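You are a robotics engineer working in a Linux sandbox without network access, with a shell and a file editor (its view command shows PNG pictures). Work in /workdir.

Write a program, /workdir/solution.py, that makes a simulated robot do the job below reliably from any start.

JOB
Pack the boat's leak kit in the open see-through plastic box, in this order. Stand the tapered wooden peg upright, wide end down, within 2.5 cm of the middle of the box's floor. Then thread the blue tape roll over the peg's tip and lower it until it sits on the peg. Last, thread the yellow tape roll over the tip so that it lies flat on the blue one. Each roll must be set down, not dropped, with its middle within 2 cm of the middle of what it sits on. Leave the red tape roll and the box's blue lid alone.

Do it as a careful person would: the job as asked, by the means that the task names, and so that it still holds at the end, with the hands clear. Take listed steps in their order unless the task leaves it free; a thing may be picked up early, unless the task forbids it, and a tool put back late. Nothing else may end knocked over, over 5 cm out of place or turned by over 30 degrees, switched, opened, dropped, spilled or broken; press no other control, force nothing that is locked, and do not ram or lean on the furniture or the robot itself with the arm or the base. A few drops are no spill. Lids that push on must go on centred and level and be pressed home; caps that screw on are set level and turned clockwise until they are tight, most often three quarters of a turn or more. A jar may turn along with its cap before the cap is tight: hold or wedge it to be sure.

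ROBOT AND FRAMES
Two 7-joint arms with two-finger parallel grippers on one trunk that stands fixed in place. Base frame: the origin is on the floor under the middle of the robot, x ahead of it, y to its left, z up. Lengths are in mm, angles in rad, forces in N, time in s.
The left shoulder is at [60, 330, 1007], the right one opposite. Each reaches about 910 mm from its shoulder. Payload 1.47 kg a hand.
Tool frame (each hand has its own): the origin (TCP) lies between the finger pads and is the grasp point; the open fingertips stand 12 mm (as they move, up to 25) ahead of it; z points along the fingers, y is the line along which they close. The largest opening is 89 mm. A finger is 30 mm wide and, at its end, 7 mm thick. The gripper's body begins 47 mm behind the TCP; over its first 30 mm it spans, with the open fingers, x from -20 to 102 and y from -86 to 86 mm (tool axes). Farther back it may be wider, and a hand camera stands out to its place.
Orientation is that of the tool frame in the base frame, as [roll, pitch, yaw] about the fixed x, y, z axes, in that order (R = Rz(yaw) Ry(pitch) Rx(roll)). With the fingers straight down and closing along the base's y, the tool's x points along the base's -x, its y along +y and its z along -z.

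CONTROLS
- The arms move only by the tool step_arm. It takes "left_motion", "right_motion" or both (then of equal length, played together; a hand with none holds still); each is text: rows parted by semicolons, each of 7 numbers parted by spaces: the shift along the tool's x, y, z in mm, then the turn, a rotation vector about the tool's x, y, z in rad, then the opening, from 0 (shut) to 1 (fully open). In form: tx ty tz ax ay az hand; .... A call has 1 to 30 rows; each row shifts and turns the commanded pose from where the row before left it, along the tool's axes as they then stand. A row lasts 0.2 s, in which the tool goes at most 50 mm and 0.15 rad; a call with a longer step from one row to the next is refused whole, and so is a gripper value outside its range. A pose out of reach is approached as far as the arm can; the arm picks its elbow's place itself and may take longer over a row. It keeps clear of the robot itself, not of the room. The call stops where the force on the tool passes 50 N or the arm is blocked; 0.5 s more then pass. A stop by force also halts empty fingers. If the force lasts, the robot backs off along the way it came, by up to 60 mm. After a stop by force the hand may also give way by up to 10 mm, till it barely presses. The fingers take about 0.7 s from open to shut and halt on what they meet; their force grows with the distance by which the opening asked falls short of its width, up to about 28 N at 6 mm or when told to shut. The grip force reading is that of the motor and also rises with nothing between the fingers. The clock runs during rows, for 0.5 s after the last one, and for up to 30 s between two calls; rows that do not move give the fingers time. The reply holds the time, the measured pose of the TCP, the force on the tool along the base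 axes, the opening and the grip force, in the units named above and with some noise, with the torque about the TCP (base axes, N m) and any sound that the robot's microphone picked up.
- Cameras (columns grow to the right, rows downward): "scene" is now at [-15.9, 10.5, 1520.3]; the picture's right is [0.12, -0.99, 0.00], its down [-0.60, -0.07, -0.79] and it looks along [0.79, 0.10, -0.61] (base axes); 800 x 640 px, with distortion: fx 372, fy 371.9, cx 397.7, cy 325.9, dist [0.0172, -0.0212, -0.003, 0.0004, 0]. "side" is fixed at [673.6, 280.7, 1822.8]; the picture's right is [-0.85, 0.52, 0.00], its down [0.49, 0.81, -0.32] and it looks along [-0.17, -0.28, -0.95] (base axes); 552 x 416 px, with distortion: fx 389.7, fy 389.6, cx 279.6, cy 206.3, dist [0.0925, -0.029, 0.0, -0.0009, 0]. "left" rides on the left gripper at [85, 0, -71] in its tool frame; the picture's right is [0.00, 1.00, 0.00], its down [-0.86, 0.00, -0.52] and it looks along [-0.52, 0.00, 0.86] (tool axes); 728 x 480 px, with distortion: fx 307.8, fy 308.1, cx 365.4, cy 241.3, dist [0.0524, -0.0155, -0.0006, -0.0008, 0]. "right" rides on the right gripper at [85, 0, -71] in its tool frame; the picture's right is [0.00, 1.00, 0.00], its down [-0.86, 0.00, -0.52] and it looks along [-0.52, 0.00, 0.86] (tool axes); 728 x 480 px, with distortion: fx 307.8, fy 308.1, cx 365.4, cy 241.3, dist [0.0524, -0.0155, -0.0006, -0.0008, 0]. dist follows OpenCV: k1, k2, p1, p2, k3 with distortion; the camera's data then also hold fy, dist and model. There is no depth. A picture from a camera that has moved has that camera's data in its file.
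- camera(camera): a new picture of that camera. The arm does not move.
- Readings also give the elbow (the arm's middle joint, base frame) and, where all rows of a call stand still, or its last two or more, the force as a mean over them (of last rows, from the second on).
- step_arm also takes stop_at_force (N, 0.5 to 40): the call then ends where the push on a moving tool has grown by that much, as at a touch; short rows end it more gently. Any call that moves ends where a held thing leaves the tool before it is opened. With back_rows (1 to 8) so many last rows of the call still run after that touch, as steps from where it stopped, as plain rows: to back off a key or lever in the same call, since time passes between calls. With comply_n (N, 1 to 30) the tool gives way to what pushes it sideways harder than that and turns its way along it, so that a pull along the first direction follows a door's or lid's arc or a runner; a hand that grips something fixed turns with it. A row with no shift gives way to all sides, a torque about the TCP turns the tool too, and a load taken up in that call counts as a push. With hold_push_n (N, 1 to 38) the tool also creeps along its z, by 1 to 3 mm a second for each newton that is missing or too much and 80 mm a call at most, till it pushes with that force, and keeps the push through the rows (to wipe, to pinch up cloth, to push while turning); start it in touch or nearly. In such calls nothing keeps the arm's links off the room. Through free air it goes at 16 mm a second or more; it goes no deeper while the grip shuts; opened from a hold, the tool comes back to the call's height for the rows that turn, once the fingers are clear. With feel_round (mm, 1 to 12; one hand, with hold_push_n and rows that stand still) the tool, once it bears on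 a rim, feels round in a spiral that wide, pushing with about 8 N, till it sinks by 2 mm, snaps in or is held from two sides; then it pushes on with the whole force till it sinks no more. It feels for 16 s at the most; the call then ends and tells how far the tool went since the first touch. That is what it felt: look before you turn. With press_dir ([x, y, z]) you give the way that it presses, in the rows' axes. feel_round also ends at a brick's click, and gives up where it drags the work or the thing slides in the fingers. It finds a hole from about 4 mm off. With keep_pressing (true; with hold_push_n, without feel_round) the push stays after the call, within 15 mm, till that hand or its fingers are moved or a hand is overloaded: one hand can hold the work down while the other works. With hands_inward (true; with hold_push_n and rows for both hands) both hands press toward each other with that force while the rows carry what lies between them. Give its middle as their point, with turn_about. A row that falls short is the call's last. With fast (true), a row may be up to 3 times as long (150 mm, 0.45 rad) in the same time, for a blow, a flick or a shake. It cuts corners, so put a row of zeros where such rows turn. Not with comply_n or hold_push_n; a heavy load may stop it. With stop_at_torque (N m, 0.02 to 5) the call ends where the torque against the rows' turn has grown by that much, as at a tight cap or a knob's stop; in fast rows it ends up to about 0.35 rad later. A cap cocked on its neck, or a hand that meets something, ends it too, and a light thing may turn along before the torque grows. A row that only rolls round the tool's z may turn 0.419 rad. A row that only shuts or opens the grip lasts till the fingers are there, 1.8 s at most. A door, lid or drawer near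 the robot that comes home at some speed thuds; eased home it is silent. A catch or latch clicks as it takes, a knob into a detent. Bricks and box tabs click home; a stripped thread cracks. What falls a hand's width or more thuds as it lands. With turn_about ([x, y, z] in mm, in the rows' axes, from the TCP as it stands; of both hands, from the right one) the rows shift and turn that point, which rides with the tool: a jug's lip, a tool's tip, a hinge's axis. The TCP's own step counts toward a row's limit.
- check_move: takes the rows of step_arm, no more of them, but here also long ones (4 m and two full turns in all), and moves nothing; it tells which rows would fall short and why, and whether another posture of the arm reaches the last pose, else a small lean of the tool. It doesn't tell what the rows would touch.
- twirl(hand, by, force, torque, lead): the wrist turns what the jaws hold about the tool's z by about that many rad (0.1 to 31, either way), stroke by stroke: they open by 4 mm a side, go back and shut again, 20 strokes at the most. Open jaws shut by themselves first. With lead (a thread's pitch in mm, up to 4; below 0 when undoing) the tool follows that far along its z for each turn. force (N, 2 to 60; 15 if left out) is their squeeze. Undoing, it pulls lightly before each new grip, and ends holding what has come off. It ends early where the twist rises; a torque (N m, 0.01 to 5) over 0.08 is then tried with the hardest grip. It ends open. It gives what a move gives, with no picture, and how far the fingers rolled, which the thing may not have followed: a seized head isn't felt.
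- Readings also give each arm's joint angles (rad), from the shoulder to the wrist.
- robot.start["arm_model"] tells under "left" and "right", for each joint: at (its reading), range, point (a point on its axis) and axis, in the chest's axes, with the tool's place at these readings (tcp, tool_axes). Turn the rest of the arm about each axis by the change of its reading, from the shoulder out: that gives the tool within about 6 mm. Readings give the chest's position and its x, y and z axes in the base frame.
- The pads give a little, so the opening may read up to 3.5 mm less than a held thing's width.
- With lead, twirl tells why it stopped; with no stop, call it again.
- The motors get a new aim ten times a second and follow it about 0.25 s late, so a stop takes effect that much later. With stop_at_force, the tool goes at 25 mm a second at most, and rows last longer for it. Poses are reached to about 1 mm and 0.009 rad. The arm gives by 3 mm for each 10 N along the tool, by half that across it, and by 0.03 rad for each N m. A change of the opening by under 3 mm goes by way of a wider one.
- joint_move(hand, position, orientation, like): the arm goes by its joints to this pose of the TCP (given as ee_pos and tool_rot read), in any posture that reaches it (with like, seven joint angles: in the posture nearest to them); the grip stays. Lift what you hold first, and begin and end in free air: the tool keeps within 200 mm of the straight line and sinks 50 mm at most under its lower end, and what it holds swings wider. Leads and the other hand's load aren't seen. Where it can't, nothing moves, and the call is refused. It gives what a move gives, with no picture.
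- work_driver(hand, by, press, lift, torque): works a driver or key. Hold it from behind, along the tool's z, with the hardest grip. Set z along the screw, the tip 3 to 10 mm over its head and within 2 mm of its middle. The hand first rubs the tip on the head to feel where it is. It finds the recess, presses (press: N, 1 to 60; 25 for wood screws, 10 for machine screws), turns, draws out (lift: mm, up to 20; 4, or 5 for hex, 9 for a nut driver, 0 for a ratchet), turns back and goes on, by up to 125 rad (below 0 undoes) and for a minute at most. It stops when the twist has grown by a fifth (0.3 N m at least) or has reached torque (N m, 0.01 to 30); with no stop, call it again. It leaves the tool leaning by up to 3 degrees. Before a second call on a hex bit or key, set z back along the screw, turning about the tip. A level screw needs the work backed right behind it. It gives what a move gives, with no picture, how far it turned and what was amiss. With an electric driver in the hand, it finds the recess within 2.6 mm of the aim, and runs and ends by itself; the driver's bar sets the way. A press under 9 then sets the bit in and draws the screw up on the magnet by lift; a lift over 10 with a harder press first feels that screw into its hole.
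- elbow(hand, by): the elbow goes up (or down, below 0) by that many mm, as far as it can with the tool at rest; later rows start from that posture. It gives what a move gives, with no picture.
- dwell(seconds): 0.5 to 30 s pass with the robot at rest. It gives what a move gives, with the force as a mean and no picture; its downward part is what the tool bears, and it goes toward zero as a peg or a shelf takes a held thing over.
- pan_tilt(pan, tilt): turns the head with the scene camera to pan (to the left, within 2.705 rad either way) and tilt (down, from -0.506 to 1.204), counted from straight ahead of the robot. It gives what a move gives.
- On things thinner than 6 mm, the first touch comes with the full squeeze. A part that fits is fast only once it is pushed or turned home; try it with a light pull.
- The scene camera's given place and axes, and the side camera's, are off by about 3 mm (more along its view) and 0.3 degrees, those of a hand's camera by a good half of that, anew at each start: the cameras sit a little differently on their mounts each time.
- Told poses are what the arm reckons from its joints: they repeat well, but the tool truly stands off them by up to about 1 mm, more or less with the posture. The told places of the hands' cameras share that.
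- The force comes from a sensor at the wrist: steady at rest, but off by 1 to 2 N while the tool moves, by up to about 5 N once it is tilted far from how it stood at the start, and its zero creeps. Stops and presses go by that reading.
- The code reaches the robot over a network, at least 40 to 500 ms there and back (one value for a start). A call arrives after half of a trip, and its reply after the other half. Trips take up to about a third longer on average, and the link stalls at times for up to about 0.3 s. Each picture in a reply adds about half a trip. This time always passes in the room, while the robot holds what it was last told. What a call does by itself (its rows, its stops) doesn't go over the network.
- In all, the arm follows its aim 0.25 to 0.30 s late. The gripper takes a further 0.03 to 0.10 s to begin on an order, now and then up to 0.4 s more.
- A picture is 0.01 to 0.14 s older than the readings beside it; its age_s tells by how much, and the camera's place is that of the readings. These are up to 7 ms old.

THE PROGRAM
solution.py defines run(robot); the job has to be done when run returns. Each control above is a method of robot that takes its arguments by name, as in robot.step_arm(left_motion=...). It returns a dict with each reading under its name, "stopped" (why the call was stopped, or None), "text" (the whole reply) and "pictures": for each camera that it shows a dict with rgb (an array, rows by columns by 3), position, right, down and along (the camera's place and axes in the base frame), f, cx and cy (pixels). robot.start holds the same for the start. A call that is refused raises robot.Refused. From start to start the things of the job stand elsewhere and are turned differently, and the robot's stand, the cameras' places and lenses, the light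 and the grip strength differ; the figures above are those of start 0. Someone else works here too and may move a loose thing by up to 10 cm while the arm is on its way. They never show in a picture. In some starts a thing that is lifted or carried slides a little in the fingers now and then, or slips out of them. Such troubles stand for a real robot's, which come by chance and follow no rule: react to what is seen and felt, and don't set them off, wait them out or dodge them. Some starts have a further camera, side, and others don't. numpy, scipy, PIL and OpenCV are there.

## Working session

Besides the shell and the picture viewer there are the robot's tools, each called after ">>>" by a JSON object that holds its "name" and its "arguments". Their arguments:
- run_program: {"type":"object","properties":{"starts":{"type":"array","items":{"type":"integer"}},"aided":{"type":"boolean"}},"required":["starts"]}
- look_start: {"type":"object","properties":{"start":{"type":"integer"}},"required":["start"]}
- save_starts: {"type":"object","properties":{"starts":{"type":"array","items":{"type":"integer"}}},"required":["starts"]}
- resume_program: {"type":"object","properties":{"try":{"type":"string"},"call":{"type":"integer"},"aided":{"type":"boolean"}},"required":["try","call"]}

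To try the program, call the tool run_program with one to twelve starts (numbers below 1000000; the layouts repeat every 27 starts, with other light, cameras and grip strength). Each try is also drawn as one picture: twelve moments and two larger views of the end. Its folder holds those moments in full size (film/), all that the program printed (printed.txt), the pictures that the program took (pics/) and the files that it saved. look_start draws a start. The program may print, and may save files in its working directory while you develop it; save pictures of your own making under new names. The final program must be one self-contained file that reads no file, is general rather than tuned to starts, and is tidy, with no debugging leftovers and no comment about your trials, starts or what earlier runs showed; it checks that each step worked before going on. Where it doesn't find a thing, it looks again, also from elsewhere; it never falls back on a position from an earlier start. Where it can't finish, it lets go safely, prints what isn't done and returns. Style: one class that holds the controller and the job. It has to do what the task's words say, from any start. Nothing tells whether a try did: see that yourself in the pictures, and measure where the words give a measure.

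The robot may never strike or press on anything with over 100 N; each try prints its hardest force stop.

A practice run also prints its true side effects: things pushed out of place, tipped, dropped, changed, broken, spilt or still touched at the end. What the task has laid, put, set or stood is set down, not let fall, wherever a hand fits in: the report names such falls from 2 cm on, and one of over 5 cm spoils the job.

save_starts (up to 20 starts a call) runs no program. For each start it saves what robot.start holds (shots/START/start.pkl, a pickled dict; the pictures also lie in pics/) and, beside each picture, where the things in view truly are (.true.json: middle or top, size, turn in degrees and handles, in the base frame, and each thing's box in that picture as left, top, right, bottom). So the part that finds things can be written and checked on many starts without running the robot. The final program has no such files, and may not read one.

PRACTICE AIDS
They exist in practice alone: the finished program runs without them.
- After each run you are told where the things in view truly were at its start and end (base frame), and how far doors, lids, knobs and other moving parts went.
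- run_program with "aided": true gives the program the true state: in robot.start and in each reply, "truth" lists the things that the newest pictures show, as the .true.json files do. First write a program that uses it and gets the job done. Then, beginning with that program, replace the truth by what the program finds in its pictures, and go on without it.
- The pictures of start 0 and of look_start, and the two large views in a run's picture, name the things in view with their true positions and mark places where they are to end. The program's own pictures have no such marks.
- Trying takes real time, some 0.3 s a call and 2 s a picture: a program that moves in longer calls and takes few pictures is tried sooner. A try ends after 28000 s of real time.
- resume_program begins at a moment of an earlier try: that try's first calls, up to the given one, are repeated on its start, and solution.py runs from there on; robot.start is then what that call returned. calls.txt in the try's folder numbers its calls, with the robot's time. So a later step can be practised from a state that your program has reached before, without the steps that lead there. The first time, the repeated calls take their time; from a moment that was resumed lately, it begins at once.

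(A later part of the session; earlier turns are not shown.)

```bash
cd /workdir && sed -n 800,1190p main.py
```

```text
        spins = Rotation.from_euler("z", spins[:, None]).as_matrix()
        senses = (1, -1) if shape.hole and thing.axis[2] < 0.5 else (1,)
        axes = np.concatenate([lean(sense * thing.axis) @ spins for sense in senses]) @ in_hand[:, None]
        tip = fingertip(shape.width)
        if load:
            places, bottom = thing.centre - axes @ load.centre, self.floor_at(thing.centre)
        else:
            places = thing.centre + thing.axis * shape.grip - axes[..., 2] * (tip - 14)
            bottom = rims(thing)[..., 2].min()
        lowest = places[..., 2] + axes[..., 2, 2] * tip - abs(axes[..., 2, :2]) @ (15, shape.opening / 2 + 7)
        places[..., 2] += np.maximum(bottom + 2.5 - lowest, 0)
        poses = self.as_pose(hand, places, axes)
        usable = (axes[..., 2, 2] < -0.15) & (abs(axes[..., 2, 1]) < 0.3)
        costs = np.full(usable.shape, 2 * NO_WAY)
        if usable.any():
            ends = poses[usable]
            above, behind = shifted(ends, UP * self.rise(thing)), shifted(ends, -hover * axes[usable][..., 2])
            there = spread(np.stack([np.broadcast_to(self.pose(hand), ends.shape), behind, behind], 1), 12)[:, :14]
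            near = spread(np.stack([behind, behind, ends, above], 1), 3)[:, 2:]
            links, strain = follow(self.arms[hand], self.joints(hand), np.concatenate([there, near], 1))
            skip = [thing.name] + (self.packed if hover == 0 else [])
            gap = self.gaps(hand, near, links[:, 14:], shape.opening, skip).min(1)
            askew = abs(ends[:, 3] - np.arctan2(*(thing.centre - self.arms[hand].points[0])[1::-1]))
            costs[usable] = (tightness(gap) + NO_WAY * (gap < LEAST_GAP) + strain[:, 14:].max(1)
                             + 0.3 * askew ** 2 + 30 * ends[:, 5] ** 2)
        costs += np.minimum(((tilts[:, None] - BEST_TILT) / 0.45) ** 2, 3)
        return costs.min(1), poses[np.arange(len(tilts)), costs.argmin(1)]

    def goal(self, name):
        if name == "peg":
            return self.resting(name, self.things["box"].centre)
        if name == "blue":
            return thing_at(name, self.things["peg"].centre + UP * (SEAT + ROLL.half - PEG.half))
        return thing_at(name, self.things["blue"].centre + UP * 2 * ROLL.half)

    def stopovers(self, name, headings):
        """Free places on the counter where a thing can be put down for a better hold."""
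        others = [thing for thing in self.things.values() if thing.name != name]
        spots = grid((60, 85), np.arange(260, 660, 20), (10,))
        spots = np.r_[spots, grid((150, 200), (520, 560, 600), (10,))]
        room = np.minimum.reduce([thing_distance(spots, thing) for thing in others]
                                 + [plan_distance(spots, self.things["box"])]
                                 + [block_distance(spots + UP * 45, block) for block in FIXTURES])
        chosen = []
        for k in np.argsort(-room):
            if room[k] > 42 and all(np.linalg.norm(spots[k] - spot) > 65 for spot in chosen):
                chosen.append(spots[k])
        return [self.resting(name, spot, heading) for spot in chosen[:5] for heading in headings]

    def plan(self, name):
        """The hand, its grasp and the stopover (None to go straight to the box) for a thing's next move."""
        def options(thing, hover=HOVER):
            costs, poses = zip(*(self.holds(hand, thing, hover) for hand in HANDS))
            return np.array(costs), np.array(poses)

        def via(stopover, onward):
            costs = options(stopover)[0]
            return stopover, costs + min((costs + later).min() for _, later in onward) + 4

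        thing = self.things[name]
        costs, grasps = options(thing)
        ways = [(None, options(self.goal(name), 0)[0])]
        if (costs + ways[0][1]).min() > 5:
            ways += [via(stopover, ways) for stopover in self.stopovers(name, [None])]
        if thing.axis[2] < 0.5 and min((costs + later).min() for _, later in ways) >= NO_WAY:
            ways += [via(stopover, ways) for stopover in self.stopovers(name, np.radians([90, 135, -135, -90]))]
        stopover, later = min(ways, key=lambda way: (costs + way[1]).min())
        side, tilt = np.unravel_index((costs + later).argmin(), costs.shape)
        if (costs + later).min() >= NO_WAY:
            raise RuntimeError(f"no hand has room to take the {name} to the box")
        return Record(hand=HANDS[side], grasp=grasps[side, tilt], later=later[side], stopover=stopover)

    # ------------------------------------------------------------ moving

    def play(self, hand, poses, **options):
        """Send the poses as rows; gives why the robot stopped, or None."""
        for first in range(0, len(poses), 30):
            chain = np.r_[[self.pose(hand)], poses[first:first + 30]]
            axes = turn(chain[:, 3:])
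            shifts = np.einsum("nij,ni->nj", axes[:-1], np.diff(chain[:, :3], axis=0))
            turns = Rotation.from_matrix(axes[:-1].transpose(0, 2, 1) @ axes[1:]).as_rotvec()
            rows = np.c_[shifts, turns, np.full(len(shifts), self.opening[hand] / 89)]
            text = "; ".join(" ".join(f"{value:.4f}" for value in row) for row in rows)
            try:
                self.state = self.robot.step_arm(**{hand + "_motion": text}, **options)
            except self.robot.Refused as refusal:
                raise RuntimeError(f"a move was refused: {refusal}") from refusal
            self.check_load(hand)
            if self.state["stopped"]:
                return self.state["stopped"]
        return None

    def check_load(self, hand):
        load = self.load[hand]
        if load and self.state["stopped"]:
            self.state = dict(self.robot.dwell(seconds=0.5), stopped=self.state["stopped"])
        if load and self.state[hand + "_opening"] < 1.4 * ROUND[load.name].top:
            self.load[hand] = None
            raise RuntimeError(f"the {load.name} slipped out of the fingers")

    def move(self, hand, corners, pace=30.0):
        """Go through the corners in free air, slowing at each."""
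        poses, here = [], self.pose(hand)
        for corner in corners:
            leg = corner - here
            rows = max(np.linalg.norm(leg[:3]) / pace, abs(leg[3:]).sum() / 0.11)
            shares = np.ones(int(np.ceil(rows)) + 1)
            shares[[0, -1]] = 0.5
            poses += list(here + leg * (np.cumsum(shares) / shares.sum())[:, None])
            here = corner
        stopped = self.play(hand, poses)
        if stopped or np.linalg.norm(self.pose(hand)[:3] - here[:3]) > 8:
            raise RuntimeError(f"the {hand} arm did not get there ({stopped})")

    def travel_to_any(self, hand, goals):
        """Go to the first of these poses to which there is a clear way; tells whether there was one."""
        for goal in goals:
            corners = self.route(hand, goal)
            if corners is not None:
                self.move(hand, corners, 28.0 if self.load[hand] else 40.0)
                return True
        return False

    def travel(self, hand, goal):
        if not self.travel_to_any(hand, [goal]):
            raise RuntimeError(f"the {hand} arm has no clear way")

    def feel(self, hand, goal, pace, force=TOUCH):
        """Go straight toward a pose; tells whether a touch ended the move."""
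        here = self.pose(hand)
        rows = max(np.linalg.norm(goal[:3] - here[:3]) / pace, abs(goal[3:] - here[3:]).sum() / 0.05, 1)
        return bool(self.play(hand, np.linspace(here, goal, int(np.ceil(rows)) + 1)[1:], stop_at_force=force))

    def set_fingers(self, hand, opening):
        self.opening[hand] = opening
        self.play(hand, [self.pose(hand)] * 3)

    def choose_parks(self):
        """Resting poses, camera forward, clear of the room and of the head's view of the counter."""
        head = (self.robot.start["pictures"]["scene"]["position"] - self.origin) @ self.axes
        lines = np.linspace(head, grid((0, 250), np.arange(0, 701, 100), (0,)), 25).reshape(-1, 3)
        for hand, outward in zip(HANDS, (1, -1)):
            arm = self.arms[hand]
            headings = outward * np.radians(np.arange(-20, 111, 10))
            poses = np.array([[*arm.points[0] + 320 * level(h) + 130 * UP, h, 0, 0] for h in headings])
            paths = spread(np.stack([np.broadcast_to(self.pose(hand), poses.shape), poses], 1), 40)
            links, strain = follow(arm, self.joints(hand), paths)
            balls = np.concatenate([carried(hand_balls(89)[1], poses), links[:, -1]], 1)
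            view = (np.linalg.norm(balls[:, :, None, :3] - lines, axis=-1) - balls[..., 3:]).min((1, 2))
            room = self.gaps(hand, poses, links[:, -1], 89)
            costs = 5 * tightness(room - 35) + np.maximum(15 - view, 0) / 10 + strain[:, -1] + outward * headings
            self.parks[hand] = poses[np.argsort(costs)[:8:2]]

    def park(self, hand):
        if (abs(self.pose(hand) - self.parks[hand]) @ (1, 1, 1, 100, 100, 100)).min() > 20:
            backed_off = np.array([-120, self.pose(hand)[1], 220, 0, 0.4, 0])
            if not self.travel_to_any(hand, self.parks[hand]) and self.travel_to_any(hand, [backed_off]):
                self.travel_to_any(hand, self.parks[hand])

    # ------------------------------------------------------------ the job

    def reach_for(self, name):
        """Bring a hand to hover before a thing, following it if it has moved; gives the plan."""
        plan = self.plan(name)
        for _ in range(6):
            hand, before = plan.hand, self.things[name]
            self.park(HANDS[hand == "left"])
            self.opening[hand] = ROUND[name].opening
            self.travel(hand, shifted(plan.grasp, -HOVER * turn(plan.grasp[3:])[:, 2]))
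            if name not in self.notice(self.look(hand)):
                del self.things[name]
                raise RuntimeError(f"the {name} is no longer where it was")
            thing = self.things[name]
            costs, grasps = self.holds(hand, thing, HOVER)
            costs += plan.later + abs(grasps[:, 3:] - plan.grasp[3:]).sum(1)
            if costs.min() >= NO_WAY or np.linalg.norm(thing.centre - before.centre) > 25:
                plan = self.plan(name)
                continue
            plan.grasp = grasps[costs.argmin()]
            hover = shifted(plan.grasp, -HOVER * turn(plan.grasp[3:])[:, 2])
            if abs(hover - self.pose(hand)) @ (1, 1, 1, 100, 100, 100) < 15:
                return plan
        raise RuntimeError(f"the {name} does not stay put")

    def pick(self, hand, name, grasp):
        shape, back = ROUND[name], -turn(grasp[3:])[:, 2]
        if self.feel(hand, shifted(grasp, 50 * back), 5.0, 6.0) or self.feel(hand, grasp, 4.0, 6.0):
            self.move(hand, [shifted(grasp, HOVER * back)], 15.0)
            raise RuntimeError(f"the fingers met something on the way to the {name}")
        view = self.look(hand)
        thing = fit(view, self.things[name], trust=0.005)
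        if thing.match < 0.4 or np.linalg.norm(thing.centre - self.things[name].centre) > 6:
            self.move(hand, [shifted(grasp, HOVER * back)], 15.0)
            raise RuntimeError(f"the {name} is not between the fingers")
        if shape.hole:
            self.gauge_camera(hand, view, thing)
        self.set_fingers(hand, 0.0)
        if abs(self.state[hand + "_opening"] - shape.width) > 9:
            self.set_fingers(hand, shape.opening)
            self.move(hand, [shifted(grasp, HOVER * back)], 15.0)
            raise RuntimeError(f"the fingers missed the {name}")
        self.hold(hand, thing)
        self.taken[hand] = shifted(grasp, UP * self.rise(self.things.pop(name))), grasp
        self.move(hand, self.taken[hand][:1], 10.0)

    def placing(self, hand, place):
        costs, poses = self.holds(hand, place, 0, self.load[hand])
        if costs[0] >= NO_WAY:
            raise RuntimeError(f"the hand has no room to set the {place.name} down")
        return poses[0]

    def aimed(self, hand, place, pose):
        """The pose nearest to this one that has the load, as it sits now, at that place."""
        load, axes = self.load[hand], turn(pose[3:])
        axes = Rotation.align_vectors(place.axis, axes @ load.axis)[0].as_matrix() @ axes
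        return self.as_pose(hand, place.centre - axes @ load.centre, axes)

    def lower(self, hand, pose):
        """Lower the load till it bears; gives how far above the pose that was."""
        if not self.feel(hand, shifted(pose, UP * 7), 2.5):
            if not self.feel(hand, shifted(pose, -UP * 16), 0.8):
                raise RuntimeError(f"nothing took the {self.load[hand].name} over")
        return self.pose(hand)[2] - pose[2]

    def let_go(self, hand, rise):
        thing = self.things[self.load[hand].name] = self.held(hand)
        self.load[hand] = None
        self.set_fingers(hand, ROUND[thing.name].opening)
        self.move(hand, [shifted(self.pose(hand), UP * rise)], 12.0)

    def set_down(self, hand, pose):
        self.lower(hand, pose)
        self.let_go(hand, 4.0)
        self.move(hand, [shifted(pose, -HOVER * turn(pose[3:])[:, 2])], 15.0)

    def put_aside(self, hand, place):
        pose = self.placing(hand, place)
        self.travel(hand, shifted(pose, UP * (LIFT + 8)))
        self.see_load(hand, self.look(hand))
        pose = self.aimed(hand, place, pose)
        self.move(hand, [shifted(pose, UP * LIFT)], 10.0)
        self.set_down(hand, pose)

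    def approach_box(self, hand, name):
        """Carry the load to just before its place, from where the camera measures the box and the stack."""
        self.notice(self.look("scene"), ["box"])
        for _ in range(4):
            place = self.goal(name)
            pose = self.placing(hand, place)
            short = np.clip(68 - 110 * (BEST_TILT - pose[4]), 0, 80) if self.packed else 0.0
            self.travel(hand, shifted(pose, UP * (self.rise(place) + 5) - level(pose[3]) * short))
            view = self.look(hand)
            self.see_load(hand, view)
            if "box" not in self.notice(view, ["box"]):
                raise RuntimeError("the box is no longer where it was")
            if self.packed and not self.see_stack(view, self.packed):
                raise RuntimeError(f"the {self.packed[-1]} is no longer where it was")
            if self.packed == ["peg"] and self.off_centre() > CENTRED:
                raise RuntimeError("the peg is no longer in the middle")
            if np.linalg.norm(self.goal(name).centre - place.centre) < 20:
                return
        raise RuntimeError("the box does not stay put")

    def line_up(self, hand, place, pose, rise):
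        """Hold the load right over its place; gives the pose that sets it down."""
        for _ in range(4):
            view = self.look(hand)
            self.see_load(hand, view)
            box = fit(view, self.things["box"], trust=0.002)
            if box.match < 0.2 or np.linalg.norm(box.centre - self.things["box"].centre) > 12:
                raise RuntimeError("the box has moved")
            pose = self.aimed(hand, place, pose)
            if abs(pose - self.pose(hand)) @ (1, 1, 0, 0, 20, 20) < 3:
                break
            self.move(hand, [shifted(pose, UP * rise)], 10.0)
        return pose

    def put_in_box(self, hand, name):
        """Lower the load into its place; where it catches on the way, lift it and try a little to a side."""
        self.approach_box(hand, name)
        place = self.goal(name)
        pose, rise = self.placing(hand, place), self.rise(place)
        self.travel(hand, shifted(pose, UP * rise))
        for nudge in NUDGES:
            pose = self.line_up(hand, thing_at(name, place.centre + nudge), pose, rise)
            self.feel(hand, shifted(pose, UP * (rise - 6)), 3.0)
            high = self.lower(hand, pose)
            if high < 14:
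                self.let_go(hand, rise - high)
                return
            self.move(hand, [shifted(self.pose(hand), UP * (rise - high))], 10.0)
        raise RuntimeError(f"the {name} catches {high:.0f} mm above its place")

    def look_into_box(self):
        """A close, slanting view of the box from the nearer hand."""
        for _ in range(2):
            if "box" not in self.things:
                self.survey(["box"])
            box = self.things["box"]
            hands = sorted(HANDS, key=lambda hand: plan_distance(self.pose(hand)[:3], box))
            for hand, back, height in [(hand, *spot) for spot in ((70, 150), (130, 210)) for hand in hands]:
                self.park(HANDS[hand == "left"])
                if self.peer(hand, box.centre[0] - back, box.centre[1], 0.0, height):
                    view = self.look(hand)
                    if self.notice(view, ["box"]):
                        return view
            del self.things["box"]
        raise RuntimeError("no hand can look into the box")

    def inspect(self, hand, name):
        """Count what has just been set down as packed if it is seen in its place."""
        names, view = self.packed + [name], self.look(hand)
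        self.notice(view, ["box"])
        if not (self.see_stack(view, names) or self.see_stack(self.look_into_box(), names)):
            del self.things[name]
            raise RuntimeError(f"the {name} is not seen in its place")
        if name == "peg" and self.off_centre() > CENTRED:
            raise RuntimeError("the peg does not stand in the middle")
        self.packed = names

    def review(self):
        """Count the packed things as loose again unless the peg still stands where it should."""
        view = self.look_into_box()
        stands = self.see_stack(view, self.packed) or self.see_tip(view, self.things["peg"].centre)
        if not stands or (self.packed == ["peg"] and self.off_centre() > CENTRED):
            while self.packed:
                del self.things[self.packed.pop()]
        self.notice(view)

    def take_step(self, in_doubt):
        """Move the next thing to the box or to a stopover; after any trouble, have a good look first."""
        if in_doubt and self.packed:
            self.review()
        name = ORDER[len(self.packed)]
        if in_doubt or name not in self.things or "box" not in self.things:
            self.survey([name] + ["box"] * ("box" not in self.things))
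        plan = self.reach_for(name)
        self.pick(plan.hand, name, plan.grasp)
        if plan.stopover:
            self.put_aside(plan.hand, plan.stopover)
            self.park(plan.hand)
        else:
            self.put_in_box(plan.hand, name)
            self.inspect(plan.hand, name)

    def empty_hands(self):
        """Put down whatever a hand still holds: on a free spot, or else where it was taken."""
        for hand in [hand for hand in HANDS if self.load[hand]]:
            places = self.stopovers(self.load[hand].name, [None])
            costs = [self.holds(hand, place, HOVER, self.load[hand])[0][0] for place in places]
            if min(costs, default=NO_WAY) < NO_WAY:
                self.put_aside(hand, places[np.argmin(costs)])
            else:
                self.travel(hand, self.taken[hand][0])
                self.set_down(hand, self.taken[hand][1])

    def run(self):
        try:
            self.get_bearings()
            failures = 0
            for _ in range(24):
                try:
                    self.empty_hands()
                    self.take_step(in_doubt=failures > 0)
                    failures = 0
                except RuntimeError as trouble:
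                    print("Trying again:", trouble)
                    failures += 1
                if failures > 4 or len(self.packed) == len(ORDER):
                    break
        except (RuntimeError, LookupError) as trouble:
            print("Stopping:", trouble)
        try:
            self.empty_hands()
            for hand in HANDS:
                self.park(hand)
        except RuntimeError as trouble:
            print("Could not clear the hands:", trouble)
        astray = self.packed and "box" in self.things and self.off_centre() > 25
        for name in ORDER:
            if name not in self.packed or (name == "peg" and astray):
                print("Not done:", STEPS[name])


def run(robot):
    Packer(robot).run()
```

```bash
cd /workdir && grep -c " OK " /tmp/lie.txt; grep -c FAIL /tmp/lie.txt; grep ">>" /tmp/lie.txt | cut -c1-150; cat stress.py; cat fake.py
```

```text
23
7
>> lie 0 peg [ 22. 485.  14.] [ 0.99  0.1  -0.13] 0 OK cpu 27 sim 156 calls 75 pics 26 L pick peg h6 t-18 put [ 60. 500.  37.] h10 t80; R pick peg h47
>> lie 1 peg [ 48. 292.  14.] [ 0.51 -0.85 -0.13] 1 OK cpu 22 sim 156 calls 75 pics 26 R pick peg h-55 t-27 put [ 60. 380.  37.] h20 t70; R pick peg h
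>> lie 2 peg [114. 348.  14.] [-0.27 -0.95 -0.13] Trying again: no hand has room to take the peg to the box
>> lie 3 peg [ 64. 512.  14.] [-0.57 -0.81 -0.13] 3 OK cpu 21 sim 159 calls 76 pics 26 L pick peg h-125 t-38 put [ 60. 420.  37.] h-30 t60; R pick peg
>> lie 4 peg [130. 544.  14.] [-0.84  0.52 -0.13] 4 OK cpu 25 sim 168 calls 78 pics 26 L pick peg h148 t-38 put [ 60. 360.  37.] h-10 t60; R pick peg 
>> lie 5 peg [156. 514.  14.] [ 0.92 -0.36 -0.13] 5 OK cpu 20 sim 162 calls 75 pics 26 L pick peg h-21 t12 put [150. 600.  14.] h90 t12; L pick peg h9
>> lie 6 peg [157. 489.  14.] [ 0.7  -0.7  -0.13] 6 OK cpu 27 sim 194 calls 90 pics 29 L pick peg h-38 t32 put [ 85. 520.  14.] h-135 t32; L pick peg 
>> lie 7 peg [ 52. 305.  14.] [ 0.98 -0.17 -0.13] 7 OK cpu 15 sim 142 calls 62 pics 23 L pick peg h-13 t12 put [ 60. 360.  14.] h-138 t12; R pick peg 
>> lie 8 peg [ 35. 368.  14.] [-0.12  0.98 -0.13]   route fail right [108.33 527.82  86.23   1.05   1.13   0.  ] [-129.22 -220.57  226.9    -1.05    0
>> lie 9 peg [129. 451.  14.] [ 0.98  0.12 -0.13] 9 OK cpu 22 sim 188 calls 90 pics 29 L pick peg h7 t12 put [ 85. 480.  14.] h-90 t12; L pick peg h-8
>> lie 10 peg [ 41. 379.  14.] [ 0.58  0.81 -0.13]   route fail right [ 55.66 437.08  48.97   0.59   0.7   -0.  ] [ 78.01 126.62 129.1   -1.57   0.7  
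>> lie 11 peg [ 24. 252.  14.] [ 0.97  0.21 -0.13] 11 OK cpu 21 sim 178 calls 89 pics 29 R pick peg h16 t12 put [ 60. 380.  14.] h93 t12; L pick peg h
>> lie 12 peg [ 45. 322.  14.] [-0.04  0.99 -0.13] 12 OK cpu 24 sim 161 calls 76 pics 26 L pick peg h92 t-38 put [ 60. 360.  37.] h-20 t60; R pick peg
>> lie 13 peg [ 81. 486.  14.] [-0.95  0.27 -0.13] 13 OK cpu 11 sim 119 calls 48 pics 20 L pick peg h164 t-58 put [ 80. 108.  41.] h-80 t40; L pick bl
>> lie 14 peg [ 79. 434.  14.] [ 0.97  0.21 -0.13] 14 OK cpu 24 sim 195 calls 90 pics 29 L pick peg h23 t42 put [ 60. 480.  14.] h-90 t42; L pick peg 
>> lie 15 peg [ 26. 400.  14.] [ 0.52  0.85 -0.13] 15 OK cpu 29 sim 177 calls 79 pics 26 L pick peg h59 t-38 put [ 60. 360.  37.] h-30 t60; R pick peg
>> lie 16 peg [ 69. 418.  14.] [ 0.98  0.15 -0.13] 16 OK cpu 24 sim 196 calls 93 pics 29 L pick peg h9 t22 put [ 85. 400.  14.] h-140 t22; L pick peg 
>> lie 17 peg [160. 491.  14.] [ 0.96  0.25 -0.13] 17 OK cpu 31 sim 186 calls 90 pics 29 L pick peg h25 t42 put [ 60. 520.  14.] h-90 t42; L pick peg 
>> lie 18 peg [ 21. 522.  14.] [ 0.6   0.79 -0.13] 18 OK cpu 20 sim 160 calls 77 pics 27 L pick peg h52 t-33 put [ 60. 460.  37.] h-20 t65; R pick peg
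>> lie 19 peg [ 28. 309.  14.] [ 0.31 -0.94 -0.13] 19 OK cpu 13 sim 132 calls 62 pics 23 R pick peg h-72 t-28 put [ 60. 300.  37.] h-10 t70; R pick pe
>> lie 20 peg [ 93. 343.  14.] [ 0.87  0.48 -0.13] Trying again: no hand has room to take the peg to the box
>> lie 21 peg [ 32. 421.  14.] [ 0.83  0.55 -0.13] 21 OK cpu 16 sim 136 calls 62 pics 23 L pick peg h33 t-33 put [ 60. 260.  37.] h-50 t65; R pick peg
>> lie 22 peg [111. 361.  14.] [ 0.8   0.58 -0.13] Trying again: no hand has room to take the peg to the box
>> lie 23 peg [ 36. 429.  14.] [ 0.94 -0.3  -0.13] 23 OK cpu 13 sim 140 calls 61 pics 23 L pick peg h-18 t12 put [ 60. 400.  14.] h-138 t12; L pick pe
>> lie 24 peg [ 24. 481.  14.] [-0.47 -0.87 -0.13] 24 OK cpu 13 sim 133 calls 62 pics 23 R pick peg h-119 t-63 put [ 69. 176.  41.] h-10 t35; R pick b
>> lie 25 peg [ 37. 279.  14.] [ 0.6  -0.79 -0.13] 25 OK cpu 18 sim 165 calls 76 pics 27 R pick peg h-52 t22 put [ 85. 500.  14.] h90 t22; L pick peg 
>> lie 26 peg [120. 485.  14.] [-0.76 -0.64 -0.13] 26 OK cpu 22 sim 163 calls 77 pics 26 L pick peg h-140 t-28 put [ 85. 480.  37.] h-40 t70; R pick p
>> lie 27 peg [131. 358.  14.] [-0.18 -0.97 -0.13] Trying again: no hand has room to take the peg to the box
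>> lie 28 peg [ 67. 250.  14.] [-0.97 -0.18 -0.13] Trying again: no hand has room to take the peg to the box
>> lie 29 peg [ 57. 245.  14.] [ 0.98  0.14 -0.13] Trying again: no hand has room to take the peg to the box
from dbg import *
watch()
def free(p,world,t):
    P=M.rims(t)[:2].reshape(-1,3);P=np.r_[P,[t.centre]]
    if t.centre[0]<(18 if t.name!='box' else 45):return False
    if min(M.block_distance(P,B).min() for B in M.FIXTURES)<(15 if t.name!='box' else 5):return False
    for o in world.values():
        if o.name!=t.name and (M.plan_distance(P,o) if o.name in M.OBLONG else M.thing_distance(P*(1,1,0)+(0,0,9),o)).min()<15:return False
    if t.name=='box' and min(M.plan_distance(o.centre,t) for o in world.values() if o.name!='box')<0:return False
    return True
def change(k,mode):
    rng=np.random.default_rng(k)
    def f(world,p):
        name={'move':rng.choice(['peg','blue','yellow']),'box':'box','lie':'peg','edge':rng.choice(['blue','yellow'])}[mode]
        for _ in range(2000):
            c=world[name].centre+M.level(rng.uniform(0,7))*rng.uniform(40,100)
            if mode in('lie','edge'):c=[rng.uniform(20,160),rng.uniform(200,550)]
            t=p.resting(name,c,np.arctan2(*world[name].axis[1::-1])+rng.uniform(-.2,.2) if mode=='box' else None if mode=='move' else rng.uniform(0,7))
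            if free(p,world,t):world[name]=t;print('>>',mode,k,name,t.centre.round(),t.axis,end=' ');return
    return f
if __name__=='__main__':
    for k in map(int,sys.argv[2:]): trial(k%27,change(k,sys.argv[1]))
import pickle,time,sys,copy,numpy as np,main as M
from scipy.spatial.transform import Rotation as Rot
from truthk import *
np.set_printoptions(precision=2,suppress=True,linewidth=200)
class Fake:
    class Refused(Exception):pass
    def __init__(s,seed,world=None):
        s.start=pickle.load(open(f'shots/{seed}/start.pkl','rb'));s.st={k:copy.copy(v) for k,v in s.start.items() if k!='pictures'};s.seed=seed;s.t=0;s.calls=0;s.pics=0
    def reply(s): s.calls+=1;s.st['stopped']=None;return dict(s.st)
    def pan_tilt(s,**k):return s.reply()
    def dwell(s,**k):return s.reply()
    def step_arm(s,stop_at_force=None,**k):
        (key,text),=k.items();h=key.split('_')[0];p=s.p;arm=p.arms[h]
        rows=np.array([[float(v) for v in r.split()] for r in text.split(';')])
        assert len(rows)<=30 and np.linalg.norm(rows[:,:3],axis=1).max()<=50 and np.linalg.norm(rows[:,3:6],axis=1).max()<=.15,rows
        pos=np.array(s.st[h+'_ee_pos']);R=Rot.from_euler('xyz',s.st[h+'_tool_rot']).as_matrix();q=np.array(s.st[h+'_joint angles'])[None];stop=None
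        for r in rows:
            s.t+=max(.2,np.linalg.norm(r[:3])/25 if stop_at_force else 0)
            pos=pos+R@r[:3];R=R@Rot.from_rotvec(r[3:6]).as_matrix()
            pk=(pos-p.origin)@p.axes;Rk=p.axes.T@R
            for _ in range(4):
                tcp,ax,pts,hg=M.forward(arm,q)
                J=np.concatenate([np.cross(hg,tcp[:,None]-pts),300*hg],-1)[0]
                e=np.r_[pk-tcp[0],300*Rot.from_matrix(Rk@ax[0].T).as_rotvec()]
                q=np.clip(q+J@np.linalg.solve(J.T@J+30*np.eye(6),e*(.5 if _<2 else 1)),*np.array(s.start['arm_model'][h]['range']).T)
            if np.linalg.norm(e)>20:print('   SHORT',e)
            if s.held.get(h):
                l=s.held[h];w=s.world[l.name];w.centre=pk+Rk@l.centre;w.axis=Rk@l.axis
                if stop_at_force:
                    z=p.goal(l.name).centre[2] if M.plan_distance(w.centre,s.world['box'])<0 else p.resting(l.name,w.centre,None if abs(w.axis[2])>.5 else 0).centre[2]
                    if w.centre[2]<z:stop='touch';break
        s.t+=.5
        op=rows[-1,6]*89
        if op<1:
            if not s.held.get(h):
                for n in M.ORDER:
                    w=s.world[n]
                    if np.linalg.norm(w.centre-pk)<35: s.held[h]=M.thing_at(n,(w.centre-pk)@Rk,w.axis@Rk);s.log.append(f'{h[0].upper()} pick {n} h{np.degrees(p.pose(h)[3]):.0f} t{np.degrees(p.pose(h)[4]):.0f}');break
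            if s.held.get(h):op=M.ROUND[s.held[h].name].width
        elif s.held.get(h):
            s.log.append(f'put {s.world[s.held[h].name].centre.round()} h{np.degrees(p.pose(h)[3]):.0f} t{np.degrees(p.pose(h)[4]):.0f};');s.held[h]=None
        s.st.update({h+'_ee_pos':list(pos),h+'_tool_rot':list(Rot.from_matrix(R).as_euler('xyz')),h+'_joint angles':list(q[0]),h+'_opening':op})
        return dict(s.reply(),stopped=stop)
def seen(w):
    t=M.thing_at(w.name,w.centre,w.axis);t.match=t.purity=.9;t.area=1000;return t
class P(M.Packer):
    def find_kitchen(s): s.axes,s.origin=frame(s.robot.seed);s.read_arms()
    def match_corner(s,*a):pass
    def picture(s,c):pass
    def read_picture(s,c,p): s.robot.pics+=1;return M.Record(close=c in M.HANDS,world=s.robot.world)
    def detect(s,view,name): return seen(s.robot.world[name])
M.rate=lambda view,t:M.Record(**vars(M.thing_at(t.name,t.centre,t.axis)),match=0,shown=1,purity=0)
P.sight_gap=lambda *a:50;P.see_tip=lambda *a:True;P.gauge_camera=lambda *a:None
M.fit=lambda view,guess,**k:seen(view.world[guess.name])
def trial(seed,change=None):
    r=Fake(seed);p=P(r);r.p=p;l=layout(seed);r.held={};r.log=[]
    r.world={n:p.resting(n,l[n]) for n in M.ROUND}
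    r.world['box']=p.resting('box',l['box'],l['box'][2]);r.world['lid']=p.resting('lid',l['lid'],np.pi/2)
    if change:change(r.world,p)
    t=time.process_time();p.run()
    print(seed,'OK' if len(p.packed)==3 else 'FAIL',f'cpu {time.process_time()-t:.0f} sim {r.t:.0f} calls {r.calls} pics {r.pics}',' '.join(r.log),flush=True)
    return p
if __name__=='__main__':
    for s in map(int,sys.argv[1:]) if len(sys.argv)>1 else range(27): trial(s)
```

```bash
cd /workdir && cp main.py main_v10.py && cp main.py solution.py && python -c "import solution" && ls runs | tail -5 && (OMP_NUM_THREADS=1 timeout 200 python fake.py 0 5)
```

```text
012_start1021
012_start1022
012_start1023
012_start1024
012_start1025
0 OK cpu 16 sim 125 calls 60 pics 23 R pick peg h10 t35 put [ 62. 113.  41.] h0 t35; R pick blue h30 t40 put [ 62. 113.  51.] h-0 t40; L pick yellow h-10 t45 put [ 60. 440.   9.] h-20 t45; R pick yellow h38 t45 put [ 62. 113.  69.] h10 t45;
5 OK cpu 15 sim 122 calls 60 pics 23 R pick peg h-20 t40 put [ 79. 209.  41.] h0 t40; R pick blue h30 t40 put [ 79. 209.  51.] h0 t40; L pick yellow h0 t45 put [ 60. 440.   9.] h-20 t45; R pick yellow h45 t45 put [ 79. 209.  69.] h20 t45;
```

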